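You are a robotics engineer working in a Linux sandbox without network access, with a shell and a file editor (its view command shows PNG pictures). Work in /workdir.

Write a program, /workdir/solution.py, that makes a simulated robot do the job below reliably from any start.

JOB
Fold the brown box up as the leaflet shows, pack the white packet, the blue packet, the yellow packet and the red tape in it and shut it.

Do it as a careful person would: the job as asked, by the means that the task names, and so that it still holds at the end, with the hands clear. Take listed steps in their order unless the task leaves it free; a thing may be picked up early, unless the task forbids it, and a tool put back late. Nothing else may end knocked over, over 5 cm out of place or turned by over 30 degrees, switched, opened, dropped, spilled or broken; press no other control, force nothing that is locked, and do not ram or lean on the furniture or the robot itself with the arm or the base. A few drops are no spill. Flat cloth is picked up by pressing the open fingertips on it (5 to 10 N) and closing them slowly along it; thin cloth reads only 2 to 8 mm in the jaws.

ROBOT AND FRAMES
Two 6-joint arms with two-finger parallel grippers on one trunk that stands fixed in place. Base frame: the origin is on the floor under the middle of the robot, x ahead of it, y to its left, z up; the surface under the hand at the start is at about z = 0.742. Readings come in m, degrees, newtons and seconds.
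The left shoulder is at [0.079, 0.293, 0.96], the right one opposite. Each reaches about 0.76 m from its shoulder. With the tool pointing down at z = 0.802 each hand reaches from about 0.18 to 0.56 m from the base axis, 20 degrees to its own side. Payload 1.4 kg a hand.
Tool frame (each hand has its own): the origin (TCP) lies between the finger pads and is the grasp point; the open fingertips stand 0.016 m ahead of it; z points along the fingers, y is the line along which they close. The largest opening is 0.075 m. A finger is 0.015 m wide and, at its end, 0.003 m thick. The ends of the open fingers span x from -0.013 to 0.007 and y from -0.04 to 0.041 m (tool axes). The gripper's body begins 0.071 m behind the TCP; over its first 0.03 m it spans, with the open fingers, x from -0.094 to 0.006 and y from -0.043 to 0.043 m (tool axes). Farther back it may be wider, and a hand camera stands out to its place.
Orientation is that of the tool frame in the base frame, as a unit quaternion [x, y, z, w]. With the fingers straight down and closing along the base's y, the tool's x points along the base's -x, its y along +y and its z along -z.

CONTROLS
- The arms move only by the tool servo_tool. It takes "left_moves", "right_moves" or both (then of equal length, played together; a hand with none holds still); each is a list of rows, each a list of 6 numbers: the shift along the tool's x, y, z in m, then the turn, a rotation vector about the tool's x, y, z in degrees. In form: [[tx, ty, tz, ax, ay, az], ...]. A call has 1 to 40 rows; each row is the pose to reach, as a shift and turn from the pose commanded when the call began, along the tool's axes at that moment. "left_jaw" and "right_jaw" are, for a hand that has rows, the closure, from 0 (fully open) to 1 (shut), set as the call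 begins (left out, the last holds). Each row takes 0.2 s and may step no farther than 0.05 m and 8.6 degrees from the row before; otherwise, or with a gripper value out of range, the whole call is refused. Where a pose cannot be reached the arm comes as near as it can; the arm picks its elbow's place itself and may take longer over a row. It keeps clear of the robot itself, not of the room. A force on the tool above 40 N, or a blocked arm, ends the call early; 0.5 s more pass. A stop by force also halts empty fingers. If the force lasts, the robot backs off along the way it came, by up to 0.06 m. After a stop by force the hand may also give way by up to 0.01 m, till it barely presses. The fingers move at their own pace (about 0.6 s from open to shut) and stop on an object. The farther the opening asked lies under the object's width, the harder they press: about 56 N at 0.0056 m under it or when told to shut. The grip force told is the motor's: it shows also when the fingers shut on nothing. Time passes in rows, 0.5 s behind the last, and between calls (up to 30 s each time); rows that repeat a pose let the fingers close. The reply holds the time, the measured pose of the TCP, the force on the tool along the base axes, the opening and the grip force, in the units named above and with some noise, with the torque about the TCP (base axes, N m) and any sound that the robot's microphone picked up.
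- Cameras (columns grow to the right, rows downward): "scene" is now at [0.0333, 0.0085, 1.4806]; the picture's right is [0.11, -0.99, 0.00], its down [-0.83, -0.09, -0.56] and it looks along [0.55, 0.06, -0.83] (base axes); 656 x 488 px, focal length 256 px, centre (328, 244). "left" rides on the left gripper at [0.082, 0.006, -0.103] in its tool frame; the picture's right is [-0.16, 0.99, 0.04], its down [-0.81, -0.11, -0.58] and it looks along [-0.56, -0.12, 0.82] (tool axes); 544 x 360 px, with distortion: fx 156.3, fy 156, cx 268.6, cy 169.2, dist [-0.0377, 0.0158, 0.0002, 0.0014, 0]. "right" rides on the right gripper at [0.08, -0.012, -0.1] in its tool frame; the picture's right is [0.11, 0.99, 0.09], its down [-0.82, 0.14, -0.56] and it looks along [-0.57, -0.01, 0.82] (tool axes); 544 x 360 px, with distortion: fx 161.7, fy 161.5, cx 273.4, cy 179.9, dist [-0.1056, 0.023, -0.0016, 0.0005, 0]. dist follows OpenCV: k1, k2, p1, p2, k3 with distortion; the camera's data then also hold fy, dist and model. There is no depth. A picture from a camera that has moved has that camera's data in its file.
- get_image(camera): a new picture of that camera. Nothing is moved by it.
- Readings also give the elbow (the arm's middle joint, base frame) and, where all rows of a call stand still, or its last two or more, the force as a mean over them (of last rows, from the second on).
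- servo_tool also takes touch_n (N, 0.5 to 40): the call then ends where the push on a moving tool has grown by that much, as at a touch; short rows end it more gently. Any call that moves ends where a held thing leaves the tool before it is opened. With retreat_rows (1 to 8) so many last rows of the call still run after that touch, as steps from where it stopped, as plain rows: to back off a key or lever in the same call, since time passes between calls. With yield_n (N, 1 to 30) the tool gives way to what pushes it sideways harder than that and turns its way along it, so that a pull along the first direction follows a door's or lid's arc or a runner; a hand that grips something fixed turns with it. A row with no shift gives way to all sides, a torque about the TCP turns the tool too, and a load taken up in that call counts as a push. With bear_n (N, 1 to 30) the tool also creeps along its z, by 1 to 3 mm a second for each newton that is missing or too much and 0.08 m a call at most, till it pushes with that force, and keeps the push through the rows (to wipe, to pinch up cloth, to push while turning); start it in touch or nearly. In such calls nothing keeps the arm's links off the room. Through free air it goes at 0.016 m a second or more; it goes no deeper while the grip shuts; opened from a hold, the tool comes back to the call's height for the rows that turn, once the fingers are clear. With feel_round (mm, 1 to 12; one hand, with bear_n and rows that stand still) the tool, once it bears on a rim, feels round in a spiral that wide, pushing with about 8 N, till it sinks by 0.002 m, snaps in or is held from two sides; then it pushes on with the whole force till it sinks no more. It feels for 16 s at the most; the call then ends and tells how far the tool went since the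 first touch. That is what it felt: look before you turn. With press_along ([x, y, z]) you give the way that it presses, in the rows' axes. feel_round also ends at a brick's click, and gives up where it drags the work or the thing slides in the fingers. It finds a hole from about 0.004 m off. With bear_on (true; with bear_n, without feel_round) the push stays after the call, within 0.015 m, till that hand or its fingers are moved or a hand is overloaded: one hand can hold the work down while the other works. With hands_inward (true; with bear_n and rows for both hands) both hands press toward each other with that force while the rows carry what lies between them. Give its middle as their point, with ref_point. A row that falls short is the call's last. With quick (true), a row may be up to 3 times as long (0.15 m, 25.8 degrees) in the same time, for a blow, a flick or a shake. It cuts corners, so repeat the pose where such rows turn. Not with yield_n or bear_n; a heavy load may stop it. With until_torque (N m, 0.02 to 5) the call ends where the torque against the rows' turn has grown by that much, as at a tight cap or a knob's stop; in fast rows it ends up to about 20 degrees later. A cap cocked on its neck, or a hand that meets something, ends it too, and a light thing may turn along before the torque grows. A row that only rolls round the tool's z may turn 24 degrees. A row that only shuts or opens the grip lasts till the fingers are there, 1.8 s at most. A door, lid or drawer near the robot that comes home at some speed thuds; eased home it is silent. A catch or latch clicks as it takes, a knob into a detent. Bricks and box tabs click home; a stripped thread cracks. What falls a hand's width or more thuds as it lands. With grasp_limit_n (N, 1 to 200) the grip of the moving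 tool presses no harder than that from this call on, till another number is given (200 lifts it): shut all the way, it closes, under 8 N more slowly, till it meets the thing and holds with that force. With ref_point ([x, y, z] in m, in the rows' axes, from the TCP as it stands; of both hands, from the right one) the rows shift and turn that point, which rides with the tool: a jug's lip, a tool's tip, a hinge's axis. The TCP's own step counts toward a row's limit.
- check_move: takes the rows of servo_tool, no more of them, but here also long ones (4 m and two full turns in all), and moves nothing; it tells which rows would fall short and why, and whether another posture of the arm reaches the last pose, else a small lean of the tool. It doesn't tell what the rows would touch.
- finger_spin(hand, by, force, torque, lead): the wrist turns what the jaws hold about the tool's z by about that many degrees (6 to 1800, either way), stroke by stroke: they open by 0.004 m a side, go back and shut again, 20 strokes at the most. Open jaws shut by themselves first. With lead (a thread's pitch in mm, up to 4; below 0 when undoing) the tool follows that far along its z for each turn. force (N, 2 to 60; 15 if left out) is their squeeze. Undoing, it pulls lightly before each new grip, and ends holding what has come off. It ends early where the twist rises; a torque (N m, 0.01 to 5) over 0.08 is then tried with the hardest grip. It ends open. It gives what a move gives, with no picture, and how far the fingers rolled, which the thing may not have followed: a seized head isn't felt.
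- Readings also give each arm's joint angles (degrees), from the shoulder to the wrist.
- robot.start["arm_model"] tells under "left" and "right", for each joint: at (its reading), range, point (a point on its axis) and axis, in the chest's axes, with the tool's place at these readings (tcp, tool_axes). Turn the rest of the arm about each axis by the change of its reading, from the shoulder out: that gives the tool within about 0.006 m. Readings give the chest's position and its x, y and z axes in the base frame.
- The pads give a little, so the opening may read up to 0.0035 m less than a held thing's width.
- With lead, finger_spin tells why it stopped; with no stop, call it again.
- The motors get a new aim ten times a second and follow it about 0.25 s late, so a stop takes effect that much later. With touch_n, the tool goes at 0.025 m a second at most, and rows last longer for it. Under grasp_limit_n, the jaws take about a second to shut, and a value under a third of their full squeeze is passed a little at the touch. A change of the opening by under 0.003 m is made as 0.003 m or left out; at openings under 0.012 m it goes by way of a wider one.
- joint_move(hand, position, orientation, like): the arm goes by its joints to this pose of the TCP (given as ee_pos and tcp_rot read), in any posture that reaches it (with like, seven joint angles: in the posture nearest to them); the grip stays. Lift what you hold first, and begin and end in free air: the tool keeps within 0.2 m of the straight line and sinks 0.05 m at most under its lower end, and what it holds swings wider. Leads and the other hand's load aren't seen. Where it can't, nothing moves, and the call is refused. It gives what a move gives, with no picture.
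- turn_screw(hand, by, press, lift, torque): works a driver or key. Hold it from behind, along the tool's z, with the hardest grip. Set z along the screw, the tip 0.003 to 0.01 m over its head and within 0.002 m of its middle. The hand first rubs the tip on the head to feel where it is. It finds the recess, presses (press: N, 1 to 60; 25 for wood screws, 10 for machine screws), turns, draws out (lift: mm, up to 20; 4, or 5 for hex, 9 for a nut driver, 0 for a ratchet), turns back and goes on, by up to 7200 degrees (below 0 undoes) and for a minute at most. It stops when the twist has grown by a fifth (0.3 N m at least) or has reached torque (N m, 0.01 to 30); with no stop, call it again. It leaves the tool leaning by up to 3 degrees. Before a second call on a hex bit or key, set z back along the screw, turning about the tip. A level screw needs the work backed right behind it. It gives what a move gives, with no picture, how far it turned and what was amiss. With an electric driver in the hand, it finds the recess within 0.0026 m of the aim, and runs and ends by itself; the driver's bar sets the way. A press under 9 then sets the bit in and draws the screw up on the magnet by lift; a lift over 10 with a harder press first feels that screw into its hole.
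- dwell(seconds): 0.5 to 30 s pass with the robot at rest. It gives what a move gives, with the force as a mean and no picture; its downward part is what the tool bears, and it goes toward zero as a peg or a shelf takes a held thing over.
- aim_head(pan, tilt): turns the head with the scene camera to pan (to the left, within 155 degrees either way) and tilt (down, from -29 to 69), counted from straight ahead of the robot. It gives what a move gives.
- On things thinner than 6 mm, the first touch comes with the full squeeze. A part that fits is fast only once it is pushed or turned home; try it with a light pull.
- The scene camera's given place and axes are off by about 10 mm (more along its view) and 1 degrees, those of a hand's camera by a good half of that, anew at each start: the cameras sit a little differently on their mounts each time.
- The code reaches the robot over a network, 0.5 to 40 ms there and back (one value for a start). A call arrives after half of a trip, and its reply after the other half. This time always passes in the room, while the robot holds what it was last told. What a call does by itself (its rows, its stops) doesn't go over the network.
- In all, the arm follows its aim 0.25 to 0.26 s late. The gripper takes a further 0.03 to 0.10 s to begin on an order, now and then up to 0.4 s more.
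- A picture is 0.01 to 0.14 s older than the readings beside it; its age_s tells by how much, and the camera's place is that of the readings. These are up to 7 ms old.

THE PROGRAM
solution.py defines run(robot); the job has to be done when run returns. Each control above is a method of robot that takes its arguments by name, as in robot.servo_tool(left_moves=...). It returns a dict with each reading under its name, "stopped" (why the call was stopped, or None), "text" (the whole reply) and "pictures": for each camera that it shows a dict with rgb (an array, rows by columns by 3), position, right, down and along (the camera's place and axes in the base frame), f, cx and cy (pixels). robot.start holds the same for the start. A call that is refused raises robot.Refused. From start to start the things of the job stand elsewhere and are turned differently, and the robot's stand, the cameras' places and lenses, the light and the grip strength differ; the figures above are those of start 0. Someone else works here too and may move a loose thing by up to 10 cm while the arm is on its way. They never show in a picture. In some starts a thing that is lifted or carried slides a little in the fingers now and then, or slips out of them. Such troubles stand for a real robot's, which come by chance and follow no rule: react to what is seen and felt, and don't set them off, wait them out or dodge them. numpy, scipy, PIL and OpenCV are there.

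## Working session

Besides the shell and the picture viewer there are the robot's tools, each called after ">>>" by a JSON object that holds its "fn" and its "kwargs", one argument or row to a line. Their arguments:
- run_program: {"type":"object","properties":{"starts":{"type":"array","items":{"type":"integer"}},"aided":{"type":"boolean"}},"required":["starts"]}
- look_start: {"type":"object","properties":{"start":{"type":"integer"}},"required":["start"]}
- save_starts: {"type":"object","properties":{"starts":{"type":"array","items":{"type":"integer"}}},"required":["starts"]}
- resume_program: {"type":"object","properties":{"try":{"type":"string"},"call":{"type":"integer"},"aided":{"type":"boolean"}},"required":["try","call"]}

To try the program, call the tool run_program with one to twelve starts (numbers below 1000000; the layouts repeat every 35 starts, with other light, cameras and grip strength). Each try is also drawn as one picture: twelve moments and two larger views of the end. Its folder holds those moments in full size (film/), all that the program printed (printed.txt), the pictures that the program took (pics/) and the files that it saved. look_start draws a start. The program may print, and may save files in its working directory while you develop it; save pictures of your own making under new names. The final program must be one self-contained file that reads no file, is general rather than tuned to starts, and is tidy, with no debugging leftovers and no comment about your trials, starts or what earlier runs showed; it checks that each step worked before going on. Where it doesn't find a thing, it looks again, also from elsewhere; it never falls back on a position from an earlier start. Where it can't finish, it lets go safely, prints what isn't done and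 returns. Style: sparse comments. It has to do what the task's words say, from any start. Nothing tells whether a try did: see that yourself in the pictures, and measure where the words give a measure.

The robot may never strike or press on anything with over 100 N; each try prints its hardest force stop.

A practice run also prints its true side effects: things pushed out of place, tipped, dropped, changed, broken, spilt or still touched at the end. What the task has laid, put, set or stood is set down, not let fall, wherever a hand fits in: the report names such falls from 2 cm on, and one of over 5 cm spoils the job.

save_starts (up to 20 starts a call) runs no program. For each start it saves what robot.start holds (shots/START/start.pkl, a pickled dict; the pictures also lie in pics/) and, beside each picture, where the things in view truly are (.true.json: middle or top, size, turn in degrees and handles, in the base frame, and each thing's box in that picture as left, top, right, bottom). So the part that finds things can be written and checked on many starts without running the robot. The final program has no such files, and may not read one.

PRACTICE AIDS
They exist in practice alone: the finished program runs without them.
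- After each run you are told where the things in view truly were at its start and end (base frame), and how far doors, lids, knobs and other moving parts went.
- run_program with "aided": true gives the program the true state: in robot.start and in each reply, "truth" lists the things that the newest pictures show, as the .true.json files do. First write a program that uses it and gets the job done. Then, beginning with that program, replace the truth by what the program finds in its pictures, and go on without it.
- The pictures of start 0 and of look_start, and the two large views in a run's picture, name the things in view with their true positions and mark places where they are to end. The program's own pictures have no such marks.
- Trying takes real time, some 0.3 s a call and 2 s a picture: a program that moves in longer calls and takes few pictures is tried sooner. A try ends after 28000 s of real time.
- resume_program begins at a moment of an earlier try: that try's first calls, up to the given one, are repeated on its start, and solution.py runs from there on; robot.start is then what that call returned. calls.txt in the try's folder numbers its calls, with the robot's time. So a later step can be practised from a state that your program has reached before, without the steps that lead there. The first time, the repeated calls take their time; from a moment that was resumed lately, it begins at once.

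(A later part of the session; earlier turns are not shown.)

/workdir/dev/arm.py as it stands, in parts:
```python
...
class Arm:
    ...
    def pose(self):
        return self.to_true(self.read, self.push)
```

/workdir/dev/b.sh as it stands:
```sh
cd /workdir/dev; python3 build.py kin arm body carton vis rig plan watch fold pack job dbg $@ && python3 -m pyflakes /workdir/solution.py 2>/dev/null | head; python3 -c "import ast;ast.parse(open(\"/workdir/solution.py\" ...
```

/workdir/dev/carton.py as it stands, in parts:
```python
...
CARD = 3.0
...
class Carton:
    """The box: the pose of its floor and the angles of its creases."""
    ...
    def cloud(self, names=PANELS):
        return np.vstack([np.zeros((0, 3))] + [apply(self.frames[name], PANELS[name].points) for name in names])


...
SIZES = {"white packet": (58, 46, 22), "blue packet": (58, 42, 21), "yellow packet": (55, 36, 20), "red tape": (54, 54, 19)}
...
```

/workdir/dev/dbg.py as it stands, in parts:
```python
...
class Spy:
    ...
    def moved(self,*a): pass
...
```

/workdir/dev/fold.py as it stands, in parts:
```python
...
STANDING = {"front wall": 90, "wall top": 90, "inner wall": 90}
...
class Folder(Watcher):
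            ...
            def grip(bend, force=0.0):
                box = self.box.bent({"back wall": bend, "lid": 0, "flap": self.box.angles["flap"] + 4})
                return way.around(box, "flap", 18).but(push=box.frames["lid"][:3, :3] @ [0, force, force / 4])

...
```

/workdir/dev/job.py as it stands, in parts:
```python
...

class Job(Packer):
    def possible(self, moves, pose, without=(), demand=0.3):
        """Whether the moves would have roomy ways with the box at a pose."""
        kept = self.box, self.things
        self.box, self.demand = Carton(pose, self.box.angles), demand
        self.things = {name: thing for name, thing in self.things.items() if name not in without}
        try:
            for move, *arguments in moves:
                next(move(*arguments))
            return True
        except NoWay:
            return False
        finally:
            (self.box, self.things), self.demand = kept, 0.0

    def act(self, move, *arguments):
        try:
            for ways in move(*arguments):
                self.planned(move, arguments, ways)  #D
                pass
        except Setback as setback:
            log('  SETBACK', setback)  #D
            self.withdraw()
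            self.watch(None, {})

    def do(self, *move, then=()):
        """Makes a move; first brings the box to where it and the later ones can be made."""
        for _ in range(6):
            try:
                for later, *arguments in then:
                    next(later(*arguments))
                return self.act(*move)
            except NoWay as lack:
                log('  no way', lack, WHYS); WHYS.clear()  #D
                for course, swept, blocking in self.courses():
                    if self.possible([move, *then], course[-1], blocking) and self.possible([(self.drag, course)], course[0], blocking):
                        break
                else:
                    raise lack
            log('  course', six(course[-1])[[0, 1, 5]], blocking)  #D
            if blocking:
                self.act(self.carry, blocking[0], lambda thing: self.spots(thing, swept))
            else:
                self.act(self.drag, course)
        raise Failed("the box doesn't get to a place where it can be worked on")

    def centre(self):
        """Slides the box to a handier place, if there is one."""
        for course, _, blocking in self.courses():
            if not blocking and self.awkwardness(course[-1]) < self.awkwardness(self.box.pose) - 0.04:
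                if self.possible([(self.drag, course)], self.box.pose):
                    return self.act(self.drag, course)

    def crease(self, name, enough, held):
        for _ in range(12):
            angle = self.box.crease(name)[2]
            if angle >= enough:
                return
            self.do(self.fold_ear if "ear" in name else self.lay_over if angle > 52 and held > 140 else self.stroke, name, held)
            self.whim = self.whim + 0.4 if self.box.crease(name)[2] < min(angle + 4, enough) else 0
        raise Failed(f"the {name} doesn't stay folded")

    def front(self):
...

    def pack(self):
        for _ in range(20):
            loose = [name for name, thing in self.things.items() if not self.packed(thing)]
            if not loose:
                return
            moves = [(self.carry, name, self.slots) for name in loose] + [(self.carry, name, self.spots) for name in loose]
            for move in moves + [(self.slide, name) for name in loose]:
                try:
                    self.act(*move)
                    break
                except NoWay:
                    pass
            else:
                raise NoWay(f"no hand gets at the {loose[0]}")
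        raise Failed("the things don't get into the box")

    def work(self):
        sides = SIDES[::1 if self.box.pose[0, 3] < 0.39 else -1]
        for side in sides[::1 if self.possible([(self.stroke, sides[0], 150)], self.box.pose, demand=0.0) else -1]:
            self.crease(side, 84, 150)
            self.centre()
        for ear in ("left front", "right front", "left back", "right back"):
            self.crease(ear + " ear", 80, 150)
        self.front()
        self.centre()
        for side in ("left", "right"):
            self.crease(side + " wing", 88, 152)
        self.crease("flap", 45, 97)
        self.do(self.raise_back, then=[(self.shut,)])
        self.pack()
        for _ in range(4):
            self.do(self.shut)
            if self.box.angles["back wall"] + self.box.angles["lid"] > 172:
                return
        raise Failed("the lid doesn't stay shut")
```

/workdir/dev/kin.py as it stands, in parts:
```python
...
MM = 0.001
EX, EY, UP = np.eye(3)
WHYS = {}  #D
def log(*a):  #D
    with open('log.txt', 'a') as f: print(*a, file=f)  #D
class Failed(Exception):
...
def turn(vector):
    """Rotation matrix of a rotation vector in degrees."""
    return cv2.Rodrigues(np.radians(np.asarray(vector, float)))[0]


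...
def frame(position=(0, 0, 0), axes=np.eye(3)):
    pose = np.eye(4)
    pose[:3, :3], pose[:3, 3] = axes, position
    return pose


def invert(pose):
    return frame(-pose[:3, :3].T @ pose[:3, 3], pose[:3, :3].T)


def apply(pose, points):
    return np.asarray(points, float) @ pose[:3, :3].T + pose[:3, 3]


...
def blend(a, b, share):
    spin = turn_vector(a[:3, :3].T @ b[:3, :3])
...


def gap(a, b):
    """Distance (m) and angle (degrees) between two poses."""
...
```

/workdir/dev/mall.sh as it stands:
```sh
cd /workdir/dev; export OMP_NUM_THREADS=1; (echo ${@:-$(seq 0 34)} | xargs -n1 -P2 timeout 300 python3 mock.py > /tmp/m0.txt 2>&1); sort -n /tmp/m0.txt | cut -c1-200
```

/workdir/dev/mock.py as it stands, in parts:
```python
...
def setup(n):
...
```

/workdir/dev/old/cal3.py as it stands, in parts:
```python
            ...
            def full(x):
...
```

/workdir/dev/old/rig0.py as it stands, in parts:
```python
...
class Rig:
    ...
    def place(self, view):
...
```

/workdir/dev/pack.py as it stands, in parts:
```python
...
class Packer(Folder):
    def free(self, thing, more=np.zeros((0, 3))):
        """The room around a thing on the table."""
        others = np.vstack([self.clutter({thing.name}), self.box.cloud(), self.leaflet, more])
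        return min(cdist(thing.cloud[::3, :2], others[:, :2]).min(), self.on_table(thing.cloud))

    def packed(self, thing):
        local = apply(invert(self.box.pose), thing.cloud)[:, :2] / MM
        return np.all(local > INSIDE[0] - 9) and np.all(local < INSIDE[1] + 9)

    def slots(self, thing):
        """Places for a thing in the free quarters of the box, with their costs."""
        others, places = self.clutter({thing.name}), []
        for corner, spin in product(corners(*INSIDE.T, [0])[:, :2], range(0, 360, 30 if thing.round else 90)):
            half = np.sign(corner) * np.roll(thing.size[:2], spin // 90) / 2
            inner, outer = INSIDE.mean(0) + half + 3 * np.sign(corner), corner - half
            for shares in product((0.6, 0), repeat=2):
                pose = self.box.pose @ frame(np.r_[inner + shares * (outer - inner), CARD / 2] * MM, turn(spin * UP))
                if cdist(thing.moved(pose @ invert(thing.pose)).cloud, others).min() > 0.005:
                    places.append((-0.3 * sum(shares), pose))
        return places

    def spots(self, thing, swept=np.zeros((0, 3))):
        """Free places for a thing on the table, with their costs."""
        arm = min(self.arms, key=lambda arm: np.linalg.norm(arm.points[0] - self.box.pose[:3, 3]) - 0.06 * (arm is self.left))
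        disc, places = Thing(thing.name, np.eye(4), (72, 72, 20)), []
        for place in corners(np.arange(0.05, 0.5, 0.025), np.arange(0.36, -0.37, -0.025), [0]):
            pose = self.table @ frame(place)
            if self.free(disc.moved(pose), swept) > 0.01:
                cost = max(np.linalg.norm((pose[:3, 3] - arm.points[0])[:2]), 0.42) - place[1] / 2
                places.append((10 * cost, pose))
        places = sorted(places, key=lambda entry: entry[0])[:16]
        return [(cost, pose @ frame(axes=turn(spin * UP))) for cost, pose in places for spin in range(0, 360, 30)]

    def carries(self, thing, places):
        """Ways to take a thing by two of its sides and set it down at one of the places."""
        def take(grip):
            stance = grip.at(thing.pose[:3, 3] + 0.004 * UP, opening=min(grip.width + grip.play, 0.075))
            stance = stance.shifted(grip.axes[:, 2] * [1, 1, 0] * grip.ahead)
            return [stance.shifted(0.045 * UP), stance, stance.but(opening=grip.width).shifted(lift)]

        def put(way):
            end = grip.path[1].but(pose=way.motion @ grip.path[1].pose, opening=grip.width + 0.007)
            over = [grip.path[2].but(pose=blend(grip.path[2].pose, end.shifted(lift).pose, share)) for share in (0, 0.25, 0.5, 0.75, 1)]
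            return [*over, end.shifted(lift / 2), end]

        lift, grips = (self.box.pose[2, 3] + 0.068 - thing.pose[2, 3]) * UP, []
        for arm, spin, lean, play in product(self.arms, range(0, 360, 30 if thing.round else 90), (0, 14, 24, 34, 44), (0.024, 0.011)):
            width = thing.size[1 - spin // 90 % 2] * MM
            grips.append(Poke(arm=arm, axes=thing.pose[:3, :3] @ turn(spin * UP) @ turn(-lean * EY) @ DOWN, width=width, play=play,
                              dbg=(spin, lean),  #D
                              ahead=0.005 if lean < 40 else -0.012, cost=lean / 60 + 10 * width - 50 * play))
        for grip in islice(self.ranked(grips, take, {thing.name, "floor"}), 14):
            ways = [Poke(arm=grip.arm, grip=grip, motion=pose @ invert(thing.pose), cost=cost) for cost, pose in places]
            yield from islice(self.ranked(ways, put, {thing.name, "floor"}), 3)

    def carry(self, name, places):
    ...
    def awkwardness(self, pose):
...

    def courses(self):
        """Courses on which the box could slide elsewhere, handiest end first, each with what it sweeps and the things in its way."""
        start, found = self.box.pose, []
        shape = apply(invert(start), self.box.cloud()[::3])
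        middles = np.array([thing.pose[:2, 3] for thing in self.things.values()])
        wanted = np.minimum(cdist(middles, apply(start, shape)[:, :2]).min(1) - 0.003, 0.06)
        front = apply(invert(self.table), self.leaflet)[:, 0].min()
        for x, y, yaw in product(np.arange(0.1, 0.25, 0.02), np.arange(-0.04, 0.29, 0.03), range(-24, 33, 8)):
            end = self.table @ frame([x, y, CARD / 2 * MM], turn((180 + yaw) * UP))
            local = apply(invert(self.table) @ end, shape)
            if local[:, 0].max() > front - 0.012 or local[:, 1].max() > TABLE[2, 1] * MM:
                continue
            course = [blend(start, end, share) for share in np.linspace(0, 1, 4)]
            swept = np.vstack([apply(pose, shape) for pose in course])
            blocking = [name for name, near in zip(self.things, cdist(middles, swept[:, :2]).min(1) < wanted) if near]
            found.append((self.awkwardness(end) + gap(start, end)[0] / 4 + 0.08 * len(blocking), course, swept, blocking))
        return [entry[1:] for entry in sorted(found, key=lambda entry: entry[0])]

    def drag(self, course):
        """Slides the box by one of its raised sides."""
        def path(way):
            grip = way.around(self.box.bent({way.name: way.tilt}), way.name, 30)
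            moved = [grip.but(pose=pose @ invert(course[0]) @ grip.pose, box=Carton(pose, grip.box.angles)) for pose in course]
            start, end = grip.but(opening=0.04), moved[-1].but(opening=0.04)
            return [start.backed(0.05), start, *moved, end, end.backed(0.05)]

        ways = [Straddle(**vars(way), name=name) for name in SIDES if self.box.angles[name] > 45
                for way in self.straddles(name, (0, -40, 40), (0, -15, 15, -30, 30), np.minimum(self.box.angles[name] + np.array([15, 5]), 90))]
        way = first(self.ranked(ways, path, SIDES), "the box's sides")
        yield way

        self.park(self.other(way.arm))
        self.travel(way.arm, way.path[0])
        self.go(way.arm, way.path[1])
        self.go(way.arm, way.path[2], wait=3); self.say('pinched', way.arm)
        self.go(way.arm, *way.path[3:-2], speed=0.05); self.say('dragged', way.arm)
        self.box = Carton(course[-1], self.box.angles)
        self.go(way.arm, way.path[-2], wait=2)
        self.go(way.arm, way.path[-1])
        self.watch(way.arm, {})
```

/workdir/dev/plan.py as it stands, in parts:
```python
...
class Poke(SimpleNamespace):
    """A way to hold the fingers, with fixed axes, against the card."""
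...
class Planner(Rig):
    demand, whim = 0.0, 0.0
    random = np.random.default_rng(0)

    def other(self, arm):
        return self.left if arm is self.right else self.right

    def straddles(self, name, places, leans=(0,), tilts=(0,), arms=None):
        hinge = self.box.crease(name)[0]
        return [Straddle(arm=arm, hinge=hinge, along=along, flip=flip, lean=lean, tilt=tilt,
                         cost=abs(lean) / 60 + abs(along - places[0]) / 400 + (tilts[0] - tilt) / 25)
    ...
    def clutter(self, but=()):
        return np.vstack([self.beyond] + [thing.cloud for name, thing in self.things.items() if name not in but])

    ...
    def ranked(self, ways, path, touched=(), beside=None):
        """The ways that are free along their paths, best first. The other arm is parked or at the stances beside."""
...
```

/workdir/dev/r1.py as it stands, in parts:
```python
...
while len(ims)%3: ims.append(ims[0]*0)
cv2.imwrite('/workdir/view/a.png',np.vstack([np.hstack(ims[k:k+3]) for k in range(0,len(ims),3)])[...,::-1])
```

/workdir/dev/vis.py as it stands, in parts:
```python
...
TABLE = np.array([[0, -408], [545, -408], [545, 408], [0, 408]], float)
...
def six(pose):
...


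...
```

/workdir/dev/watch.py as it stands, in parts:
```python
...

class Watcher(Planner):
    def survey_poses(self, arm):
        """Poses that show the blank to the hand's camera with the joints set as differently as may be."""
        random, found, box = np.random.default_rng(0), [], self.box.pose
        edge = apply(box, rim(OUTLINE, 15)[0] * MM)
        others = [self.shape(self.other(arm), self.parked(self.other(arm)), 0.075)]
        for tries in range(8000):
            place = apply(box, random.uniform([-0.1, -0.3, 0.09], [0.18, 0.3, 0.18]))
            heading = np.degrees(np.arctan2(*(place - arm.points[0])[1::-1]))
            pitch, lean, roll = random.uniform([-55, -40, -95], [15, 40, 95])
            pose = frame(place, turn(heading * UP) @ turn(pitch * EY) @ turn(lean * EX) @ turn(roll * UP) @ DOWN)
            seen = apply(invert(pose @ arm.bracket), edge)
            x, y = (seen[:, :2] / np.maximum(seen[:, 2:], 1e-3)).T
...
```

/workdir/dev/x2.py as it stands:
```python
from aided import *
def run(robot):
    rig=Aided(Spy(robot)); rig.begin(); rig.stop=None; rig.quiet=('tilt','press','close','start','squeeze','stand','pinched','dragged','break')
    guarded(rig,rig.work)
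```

```bash
cd /tmp/mock; grep -A7 raise_back 9/log.txt | cut -c1-160; grep -E "drag|course" 9/log.txt; echo; grep -vE "stroke|lay_over|fold_ear" 17/log.txt | head -32| cut -c1-140; echo; cut -c1-200 16/log.txt; echo; cut -c1-150 33/log.txt | head -14; cd /workdir/dev; cat > t5.py <<'E'
from mock import *
ims=[]
for n in map(int,sys.argv[1:]):
    m=setup(n); im=np.full((400,480,3),255,np.uint8)
    px=lambda P:np.c_[240-P[:,1]*400,390-P[:,0]*400].astype(int)
    cv2.polylines(im,[px(apply(m.table,np.c_[TABLE,[0]*4]*MM))],True,(0,0,0))
    for P,c in [(m.box.cloud(),(40,90,160)),(m.leaflet,(0,160,0)),(m.clutter(),(200,0,0)),(np.array([a.points[0] for a in m.arms]),(0,0,255))]:
        for p in px(P): cv2.circle(im,tuple(map(int,p)),1+3*(c[2]==255),c,-1)
    cv2.rectangle(im,(240-172,390-61),(240+172,399),(0,0,0)); cv2.putText(im,str(n),(5,20),0,.7,(0,0,0),2); ims.append(im)
cv2.imwrite('/workdir/view/a.png',np.hstack(ims))
E
python3 t5.py 16 33 17
```

```text
0 raise_back r(30,180,15,60)1.0 r(-40,15,180,40)0.8 l(15,-45,-35)0.1
0 carry white packet slots l()0.9 l(180,14)1.0
0 carry blue packet slots l()0.5 l(180,34)1.0
0 carry yellow packet slots l()0.7 l(0,0)1.0
0 carry red tape spots l()1.0 l(30,0)1.0
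0 carry red tape spots l()1.0 l(0,0)1.0
0 carry red tape spots l()1.0 l(0,0)1.0
0 carry red tape spots l()1.0 l(0,0)1.0
0 drag  l(0,180,0,90)1.0 [429.2 -47.5 179.2]
  course [ 425.4  -17.8 -172.8] []
0 drag  l(0,180,0,90)1.0 [ 425.4  -17.8 -172.8]

  no way no hand gets at the right side {}
  course [ 483.1 -299.2  176. ] []
0 drag  r(0,0,0,90)0.2 [ 483.1 -299.2  176. ]
  no way no hand gets at the left front ear {'reach': 2713, 'things': 4, 'touched1': 2}
  course [ 413.7 -144.  -160. ] ['white packet', 'blue packet']
0 carry white packet <lambda> r()1.0 r(0,0)1.0
  no way no hand gets at the left front ear {'reach': 2713, 'things': 4, 'touched1': 2}
  course [ 413.7 -144.  -160. ] ['blue packet']
0 carry blue packet <lambda> r()1.0 r(180,34)1.0
  no way no hand gets at the left front ear {'reach': 2713, 'things': 4, 'touched1': 2}
  course [ 413.7 -144.  -160. ] []
0 drag  r(0,0,0,90)1.0 [ 413.7 -144.  -160. ]
  no way no hand gets at the right front ear {'plate1': 7, 'things': 2, 'reach': 2658, 'arm0': 42, 'plate0': 9, 'plate': 1}
  course [ 415.8 -114.1  176. ] ['yellow packet']
0 carry yellow packet <lambda> l()1.0 l(180,34)1.0
  no way no hand gets at the right front ear {'plate1': 7, 'things': 2, 'reach': 2658, 'arm0': 42, 'plate0': 9, 'plate': 1}
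  course [ 415.8 -114.1  176. ] []
0 drag  r(0,180,0,90)1.0 [ 415.8 -114.1  176. ]
  no way no hand gets at the inner wall {}
  course [ 413.7 -144.   176. ] []
0 drag  r(0,180,0,90)1.0 [ 413.7 -144.   176. ]
0 raise_front l(0,0,0,-36)1.0 r(15,-45,0)1.0
0 crease_top l(0,0,0,5)1.0
0 roll_front l(0,0,-12,-46)1.0 r(30,0,35)1.0
0 lock_front 0 r(-5,0,-90)1.0
0 mend_front r(0,0,0,0)1.0
0 lock_front -45 r(-5,0,-90)1.0
0 lock_front 45 r(-5,0,-90)1.0
0 drag  r(0,0,0,90)1.0 [ 420.   -54.2 -176. ]
  no way no hand gets at the right wing {}
  course [ 420.   -54.2 -168. ] []
0 drag  l(0,180,0,90)1.0 [ 420.   -54.2 -168. ]

0 stroke left side 150 r(0,180,0,30)1.0
0 stroke left side 150 r(0,180,0,30)1.0
0 stroke left side 150 r(0,180,0,30)1.0
0 lay_over left side 150 r(0,180,0,28)1.0
0 stroke right side 150 r(50,0,12,30)0.8
0 stroke right side 150 r(50,0,12,30)1.0
0 stroke right side 150 r(22,0,12,30)0.8
0 lay_over right side 150 r(0,0,12,28)1.0
0 fold_ear left front ear 150 l(30,45,0)1.0 r(0,45,0)1.0
0 fold_ear right front ear 150 l(15,90,0)0.9 r(0,45,0)1.0
0 fold_ear left back ear 150 r(15,-90,0)0.9 l(15,0,0)1.0
  no way no hand gets at the right back ear {'reach': 17, 'plate0': 23}
  course [423.7 -47.1 134. ] ['blue packet', 'red tape']

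0 stroke left side 150 r(0,180,0,30)1.0
0 stroke left side 150 r(0,180,0,30)1.0
0 stroke left side 150 r(0,180,0,30)1.0
0 lay_over left side 150 r(0,180,0,28)1.0
0 stroke right side 150 r(50,0,0,30)1.0
0 stroke right side 150 r(36,0,0,30)1.0
0 stroke right side 150 r(22,0,0,30)1.0
0 lay_over right side 150 r(25,0,0,28)1.0
0 fold_ear left front ear 150 l(15,90,0)1.0 r(0,-90,20)1.0
0 fold_ear right front ear 150 l(15,45,0)1.0 r(15,45,0)1.0
0 fold_ear left back ear 150 r(15,-90,0)1.0 l(15,0,0)1.0
  no way no hand gets at the right back ear {'plate0': 35, 'reach': 5}
  course [401.6 -28.3 148. ] ['red tape']
0 carry red tape <lambda> l()1.0 l(240,24)1.0
```

View /workdir/view/a.png

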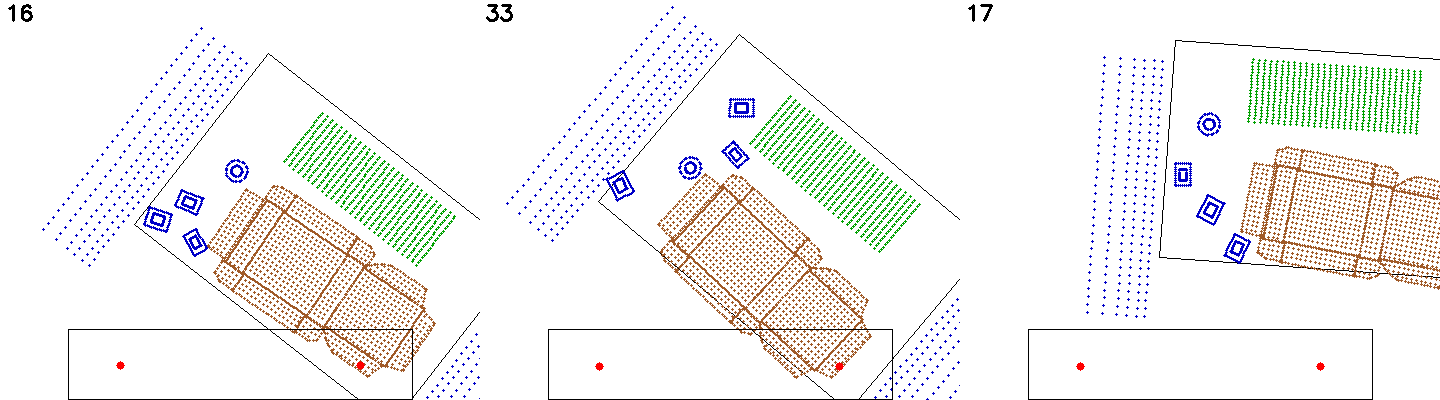

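```bash
cd /workdir/dev; cat > t6.py <<'E'
from mock import *
os.chdir('/tmp')
m=setup(9); m.stop=None
m.box=Carton(frame([.4254,-.0178,m.box.pose[2,3]],turn(-172.8*UP)),{**STANDING,'left side':90,'right side':90,'left front ear':90,'right front ear':90,'left back ear':90,'right back ear':90,'left wing':91,'right wing':91,'flap':56,'back wall':42,'lid':13})
for n in list(SIZES)[:3]: m.act(m.carry,n,m.slots); print(n,six(invert(m.box.pose)@m.things[n].pose))
t=m.things['red tape']; print(six(t.pose)); print({tuple(six(invert(m.box.pose)@p)[:2].round()) for c,p in m.slots(t)})
m.act(m.carry,'red tape',m.spots); print(six(m.things['red tape'].pose)); WHYS.clear()
try: m.act(m.carry,'red tape',m.slots)
except NoWay: print(WHYS)
E
OMP_NUM_THREADS=1 python3 t6.py
```

```text
white packet [ 37.4 -35.8   1.5   0.    0.    0. ]
blue packet [-39.  -34.6   1.5  -0.   -0.  -90. ]
yellow packet [ 37.7  25.    1.5   0.    0.  180. ]
[ 345.  238.  732.   -0.   -0. -138.]
{(np.float64(-30.0), np.float64(43.0)), (np.float64(-38.0), np.float64(43.0)), (np.float64(-30.0), np.float64(34.0)), (np.float64(-38.0), np.float64(34.0))}
[337.1 283.6 732.    0.    0.    7.2]
{'plate': 15, 'reach': 667, 'things6': 25}
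```

```bash
cd /workdir/dev && python3 - <<'E'
s=open('pack.py').read()
s=s.replace('''        for grip in islice(self.ranked(grips, take, {thing.name, "floor"}), 14):
            ways = [Poke(arm=grip.arm, grip=grip, motion=pose @ invert(thing.pose), cost=cost) for cost, pose in places]
            yield from islice(self.ranked(ways, put, {thing.name, "floor"}), 3)
''','''        for grip in self.ranked(grips, take, {thing.name, "floor"}):
            tried.append((grip.arm, grip.lean))
            if tried.count(tried[-1]) <= 4:
                ways = [Poke(arm=grip.arm, grip=grip, motion=pose @ invert(thing.pose), cost=cost) for cost, pose in places]
                yield from self.ranked(ways, put, {thing.name, "floor"})
''').replace("lift, grips = (self.box.pose[2, 3] + 0.068 - thing.pose[2, 3]) * UP, []","lift, grips, tried = (self.box.pose[2, 3] + 0.068 - thing.pose[2, 3]) * UP, [], []").replace("width=width, play=play,","width=width, play=play, lean=lean,")
a=s.index("    def courses(self):"); b=s.index("    def drag(self")
s=s[:a]+'''    def blocking(self, swept):
        """The things that the box would come too near to on its way."""
        middles = np.array([thing.pose[:2, 3] for thing in self.things.values()])
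        now, least = (cdist(middles, points[:, :2]).min(1) for points in (swept[0], np.vstack(swept)))
        return [name for name, near in zip(self.things, least < np.minimum(now - 0.003, 0.058)) if near and not self.packed(self.things[name])]

    def courses(self):
        """Courses on which the box could slide elsewhere, handiest end first, each with what it sweeps."""
        start, found = self.box.pose, []
        shape = apply(invert(start), self.box.cloud()[::3])
        front = apply(invert(self.table), self.leaflet)[:, 0].min()
        for x, y, yaw in product(np.arange(0.1, 0.25, 0.02), np.arange(-0.04, 0.29, 0.03), range(-24, 33, 8)):
            end = self.table @ frame([x, y, CARD / 2 * MM], turn((180 + yaw) * UP))
            local = apply(invert(self.table) @ end, shape)
            if local[:, 0].max() > front - 0.012 or local[:, 1].max() > TABLE[2, 1] * MM:
                continue
            course = [blend(start, end, share) for share in np.linspace(0, 1, 4)]
            swept = [apply(pose, shape) for pose in course]
            found.append((self.awkwardness(end) + gap(start, end)[0] / 4 + 0.08 * len(self.blocking(swept)), course, swept))
        return [entry[1:] for entry in sorted(found, key=lambda entry: entry[0])]

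'''+s[b:]
s=s.replace("def spots(self, thing, swept=np.zeros((0, 3))):","def spots(self, thing, swept=()):").replace("def free(self, thing, more=np.zeros((0, 3))):","def free(self, thing, swept=()):").replace("self.leaflet, more])","self.leaflet, *swept])")
open('pack.py','w').write(s)
s=open('job.py').read()
a=s.index("    def do(self"); b=s.index("    def crease(self")
s=s[:a]+'''    def do(self, *move, then=()):
        """Makes a move; first brings the box to where it and the later ones can be made."""
        for _ in range(5):
            try:
                for later, *arguments in then:
                    next(later(*arguments))
                return self.act(*move)
            except NoWay as lack:
                log('  no way', lack, WHYS); WHYS.clear()  #D
                if not self.make_way([move, *then]):
                    raise
        raise Failed("the box doesn't get to a place where it can be worked on")

    def make_way(self, moves):
        """Slides the box to where the moves can be made, and first takes the things out of its way."""
        for course, swept in self.courses():
            blocking = self.blocking(swept)
            clearing = [(self.carry, name, partial(self.spots, swept=swept)) for name in blocking]
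            if self.possible(moves, course[-1], blocking) and self.possible([(self.drag, course)], course[0], blocking) \\
                    and self.possible(clearing, course[0], demand=0.0):
                log('  course', six(course[-1])[[0, 1, 5]], blocking)  #D
                with suppress(NoWay):
                    for move in clearing:
                        self.act(*move)
                    if not self.blocking(swept):
                        self.act(self.drag, course)
                return True
        return False

    def centre(self, gain=0.04):
        """Slides the box to a handier place, if there is one."""
        for course, swept in self.courses():
            if self.awkwardness(course[-1]) < self.awkwardness(course[0]) - gain and gap(course[0], course[-1])[0] > 0.012:
                if not self.blocking(swept) and self.possible([(self.drag, course)], course[0]):
                    return self.act(self.drag, course)

'''+s[b:]
a=s.index("    def pack(self"); b=s.index("    def work(self")
s=s[:a]+'''    def pack(self):
        relayed = []
        for _ in range(24):
            loose = [name for name in PACKING if not self.packed(self.things[name])]
            if not loose:
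                return
            moves = [(self.carry, name, self.slots) for name in loose] + [(self.carry, name, self.spots) for name in loose]
            for move in [move for move in moves if relayed.count(move) < 2] + [(self.slide, name) for name in loose]:
                with suppress(NoWay):
                    self.act(*move)
                    relayed += [move] * (self.spots in move)
                    break
            else:
                self.do(*moves[0])
        raise Failed("the things don't get into the box")

'''+s[b:]
s=s.replace('''class Job(Packer):''','''PACKING = ("red tape", "white packet", "blue packet", "yellow packet")


class Job(Packer):''').replace("the job\n\n\nPACK","the job\n\nPACK")
open('job.py','w').write(s)
E
head -30 kin.py
```

```text
import heapq
from functools import lru_cache
from itertools import islice, product
from types import SimpleNamespace

import cv2
import numpy as np
from scipy import ndimage
from scipy.optimize import least_squares
from scipy.spatial import ConvexHull
from scipy.spatial.distance import cdist
from scipy.spatial.transform import Rotation

MM = 0.001
EX, EY, UP = np.eye(3)


WHYS = {}  #D
def log(*a):  #D
    with open('log.txt', 'a') as f: print(*a, file=f)  #D
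class Failed(Exception):
    pass


class NoWay(Failed):
    pass


class Setback(Failed):
    pass
```

```bash
cd /workdir/dev && sed -i 's/^from functools import lru_cache/from contextlib import suppress\nfrom functools import lru_cache, partial/' kin.py && time bash mall.sh 16 33 17 9; for n in 16 33; do grep -vE "stroke|lay_over|fold_ear|_front|crease_top" /tmp/mock/$n/log.txt | cut -c1-130; done
```

```text
                             ~~~~~~~~~~~^^^^^^
                ~~~~^^^^^^^^^^^^
           ~~~~~~~~^^^^^^^
           ~~~~~~~~~~~~~^^^^^^^^^^^^^^^
         ~~~~~~^^
       ~~~~~~~~~~~~~^^^^^^^^^^^^^^^^^^^^^^^^^^^^^
    for ways in move(*arguments):
    if not self.make_way([move, *then]):
    if self.possible(moves, course[-1], blocking) and self.possible([(self.drag, course)], course[0], blocking) \
    next(move(*arguments))
    raise NoWay(f"no hand gets at {what}")
    return self.act(*move)
    self.do(*moves[0])
    self.pack()
    try: m.work()
    way = first(self.carries(self.things[name], places(self.things[name])), "the " + name)
    way = first(self.carries(self.things[name], places(self.things[name])), "the " + name)
    ~~~~^^^^^^^^^^^^^^^^^^
    ~~~~~~~^^^^^^^^^^^
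    ~~~~~~~~~^^
  File "/workdir/dev/job.py", line 108, in pack
  File "/workdir/dev/job.py", line 124, in work
  File "/workdir/dev/job.py", line 16, in possible
  File "/workdir/dev/job.py", line 25, in act
  File "/workdir/dev/job.py", line 39, in do
  File "/workdir/dev/job.py", line 42, in do
  File "/workdir/dev/job.py", line 51, in make_way
  File "/workdir/dev/mock.py", line 34, in <module>
  File "/workdir/dev/pack.py", line 69, in carry
  File "/workdir/dev/pack.py", line 69, in carry
  File "/workdir/dev/plan.py", line 64, in first
During handling of the above exception, another exception occurred:
KeyError: 'white packet'
Traceback (most recent call last):
Traceback (most recent call last):
kin.NoWay: no hand gets at the white packet
9 16s drags 1 carries 4 slides 0 lacks 1 ok
16 185s drags 6 carries 9 slides 0 lacks 0 FAILED the box doesn't get to a place where it can be worked on {}
33 24s drags 0 carries 5 slides 0 lacks 0 FAILED the box doesn't get to a place where it can be worked on {}
  no way no hand gets at the right back ear {'reach': 17, 'plate0': 23}
  course [423.7 -47.1 134. ] ['blue packet', 'red tape']
0 carry blue packet  l()0.4 l(180,44,44)0.6
0 carry red tape  r()0.7 r(300,34,34)1.0
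0 drag  r(0,180,0,90)1.0 [423.7 -47.1 134. ]
  no way no hand gets at the inner wall {'reach': 128}
  course [405.2 -70.8 134. ] []
0 drag  r(0,180,0,90)1.0 [405.2 -70.8 134. ]
  no way no hand gets at the front wall {'reach': 32}
  course [386.7 -94.4 134. ] []
0 drag  r(0,180,0,90)1.0 [386.7 -94.4 134. ]
0 drag  r(0,180,0,90)1.0 [423.7 -47.1 134. ]
  no way no hand gets at the right wing {'virtual': 201, 'reach': 197, 'plate0': 16, 'things0': 6}
  course [457.9 -35.8 142. ] []
0 drag  l(0,0,0,90)1.0 [457.9 -35.8 142. ]
  no way no hand gets at the flap {'reach': 447, 'virtual': 84, 'things1': 21, 'plate1': 12, 'leaflet0': 18, 'things0': 6}
  course [410.6   1.1 158. ] ['yellow packet']
0 carry yellow packet  l()1.0 l(0,14,14)1.0
0 drag  l(0,0,0,90)1.0 [410.6   1.1 158. ]
  no way no hand gets at the flap {'reach': 76, 'things': 1, 'arm': 2, 'table': 1, 'virtual': 14, 'plate0': 3, 'leaflet0': 1}
  course [447.5  48.4 158. ] ['white packet', 'yellow packet']
0 carry white packet  l()0.1 l(180,0,0)0.6
0 carry yellow packet  l()1.0 l(0,34,34)1.0
  no way no hand gets at the flap {'reach': 76, 'things': 1, 'arm': 2, 'table': 1, 'virtual': 14, 'plate0': 3, 'leaflet0': 1}
  course [447.5  48.4 158. ] ['yellow packet']
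0 carry yellow packet  l()1.0 l(0,34,34)1.0
  no way no hand gets at the flap {'reach': 76, 'things': 1, 'arm': 2, 'table': 1, 'virtual': 14, 'plate0': 3, 'leaflet0': 1}
  course [447.5  48.4 158. ] ['yellow packet']
0 carry yellow packet  l()1.0 l(0,34,34)1.0
  no way no hand gets at the flap {'reach': 76, 'things': 1, 'arm': 2, 'table': 1, 'virtual': 14, 'plate0': 3, 'leaflet0': 1}
  course [447.5  48.4 158. ] ['yellow packet']
0 carry yellow packet  l()1.0 l(0,34,34)1.0
  no way no hand gets at the flap {'reach': 76, 'things': 1, 'arm': 2, 'table': 1, 'virtual': 14, 'plate0': 3, 'leaflet0': 1}
  course [447.5  48.4 158. ] ['yellow packet']
0 carry yellow packet  l()1.0 l(0,34,34)1.0
  no way no hand gets at the right back ear {'plate0': 35, 'reach': 5}
  course [401.6 -28.3 148. ] ['red tape']
0 carry red tape  l()1.0 l(240,24,24)1.0
  no way no hand gets at the right back ear {'plate0': 35, 'reach': 5}
  course [401.6 -28.3 148. ] ['red tape']
0 carry red tape  l()0.8 l(30,0,0)0.8
  no way no hand gets at the right back ear {'plate0': 35, 'reach': 5}
  course [401.6 -28.3 148. ] ['red tape']
0 carry red tape  l()0.8 l(30,0,0)0.8
  no way no hand gets at the right back ear {'plate0': 35, 'reach': 5}
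  course [401.6 -28.3 148. ] ['red tape']
0 carry red tape  l()0.8 l(30,0,0)0.8
  no way no hand gets at the right back ear {'plate0': 35, 'reach': 5}
  course [401.6 -28.3 148. ] ['red tape']
0 carry red tape  l()0.8 l(30,0,0)0.8
real	3m5.560s
user	5m44.711s
sys	0m0.266s
```

```bash
cd /workdir/dev && python3 - <<'E'
s=open('pack.py').read()
s=s.replace("np.minimum(now - 0.003, 0.058)","np.minimum(now - 0.003, 0.05)")
s=s.replace("def free(self, thing, swept=()):","def free(self, thing):").replace("self.leaflet, *swept])","self.leaflet])")
s=s.replace("if self.free(disc.moved(pose), swept) > 0.01:","if all(cdist([pose[:2, 3]], points[:, :2]).min() > 0.055 for points in swept) and self.free(disc.moved(pose)) > 0.01:")
open('pack.py','w').write(s)
s=open('plan.py').read()
s=s.replace("    demand, whim = 0.0, 0.0\n","    demand, whim, ignored = 0.0, 0.0, ()\n").replace("if name not in but])","if name not in (*but, *self.ignored)])")
open('plan.py','w').write(s)
s=open('job.py').read()
a=s.index("        kept = self.box, self.things"); b=s.index("    def act(")
s=s[:a]+'''        kept = self.box
        self.box, self.demand, self.ignored = Carton(pose, kept.angles), demand, without
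        try:
            for move, *arguments in moves:
                next(move(*arguments))
            return True
        except NoWay:
            return False
        finally:
            self.box, self.demand, self.ignored = kept, 0.0, ()

'''+s[b:]
open('job.py','w').write(s)
E
time bash mall.sh 16 33 17 | tail; for n in 16 33 17; do echo; grep -vE "stroke|lay_over|fold_ear|_front|crease_top|course" /tmp/mock/$n/log.txt | cut -c1-130 | tail -14; done
```

```text
16 117s drags 7 carries 9 slides 1 lacks 4 ok
17 104s drags 6 carries 7 slides 3 lacks 1 ok
33 57s drags 5 carries 10 slides 6 lacks 1 ok

  no way no hand gets at the flap {'reach': 76, 'things': 1, 'arm': 2, 'table': 1, 'virtual': 14, 'plate0': 3, 'leaflet0': 1}
0 carry yellow packet  l()1.0 l(0,34,34)1.0
0 drag  l(0,180,0,90)1.0 [381.8  61.7 166. ]
0 raise_back r(0,180,0,42)0.5 r(-34,0,180,0)0.5 l(15,-45,-35)0.6
0 carry white packet slots l()1.0 l(180,0,0)1.0
0 carry yellow packet slots r()0.5 r(90,44,44)0.6
0 carry red tape spots r()0.6 r(300,44,44)0.4
  travel lacks -0.6 2 right [2.8 0.7]
0 carry red tape slots l()0.8 l(210,24,24)1.0
0 slide blue packet l(45,0,0)0.1
0 carry blue packet slots r()0.4 r(270,24,24)1.0
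  travel lacks -0.3 4 right [8.  1.1]
0 shut r(-36,0,180,0)1.0 l(35,0,180,0)1.0 l(25,0,180,0)1.0
  travel lacks -0.3 2 left [1.6 5.8]

0 carry blue packet slots l()0.7 l(90,34,34)0.9
0 carry red tape slots l()1.0 l(300,14,14)1.0
0 carry white packet slots l()0.9 l(0,0,0)0.1
0 slide yellow packet l(35,0,0)0.5
0 slide yellow packet r(35,0,0)0.9
0 slide yellow packet r(35,0,0)0.7
  no way no hand gets at the yellow packet {'reach': 210, 'things1': 36, 'things0': 33, 'things2': 6}
0 drag  l(0,180,0,90)1.0 [386.2 -15.5 172. ]
0 carry yellow packet slots r()1.0 r(180,24,24)0.4
0 carry red tape slots r()1.0 r(30,0,0)0.9
0 carry blue packet slots l()1.0 l(0,0,0)0.6
0 carry white packet slots r()0.9 r(180,14,14)0.2
0 shut r(-36,8,180,0)0.6 l(35,0,180,0)1.0 l(25,0,180,0)1.0
  travel lacks -0.5 2 left [1.6 5.8]

0 drag  r(0,0,0,90)1.0 [ 417.9  -84.1 -168. ]
  no way no hand gets at the lid {'reach': 12}
0 drag  r(0,0,0,90)1.0 [ 415.8 -114.1  168. ]
0 raise_back r(-30,180,30,60)1.0 r(-40,0,180,40)0.8 l(15,45,-20)0.3
0 carry yellow packet slots l()1.0 l(180,24,24)1.0
0 slide white packet r(35,-90,0)1.0
0 carry white packet slots r()1.0 r(0,24,24)0.5
0 slide blue packet l(35,90,0)1.0
0 carry blue packet slots l()0.9 l(180,24,24)1.0
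0 slide red tape r(35,-90,0)1.0
0 carry red tape spots l()0.2 l(330,44,44)0.5
0 carry red tape slots r()1.0 r(60,0,0)1.0
0 shut r(-36,0,180,0)1.0 l(35,0,180,0)1.0 l(25,10,180,0)1.0
  travel lacks -0.6 2 left [1.6 4.7]
real	2m42.270s
user	4m37.604s
sys	0m0.245s
```

```bash
cd /workdir/dev && python3 - <<'E'
s=open('pack.py').read()
a=s.index("    def packed(self"); b=s.index("    def slots(")
packed=s[a:b]; s=s[:a]+s[b:]
ins=[l for l in s.split('\n') if l.startswith('INSIDE')][0]
s=s.replace(ins+'\n','').replace("self.box = Carton(course[-1], self.box.angles)","self.place(Carton(course[-1], self.box.angles))")
open('pack.py','w').write(s)
s=open('watch.py').read()
s=s.replace("looking\n\n\nclass Watcher(Planner):\n","looking\n\n"+ins+"\n\n\nclass Watcher(Planner):\n"+packed+'''    def place(self, box):
        """Takes the box to be elsewhere, with what is in it."""
        motion = box.pose @ invert(self.box.pose)
        self.things = {name: thing.moved(motion) if self.packed(thing) else thing for name, thing in self.things.items()}
        self.box = box

''')
open('watch.py','w').write(s)
E
sed -i "s/'dragged','break')/'dragged','break','over','lift')/" x2.py; bash b.sh aided x2; OMP_NUM_THREADS=1 python3 mock.py 33
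```

```text
33 53s drags 5 carries 5 slides 6 lacks 1 ok
```

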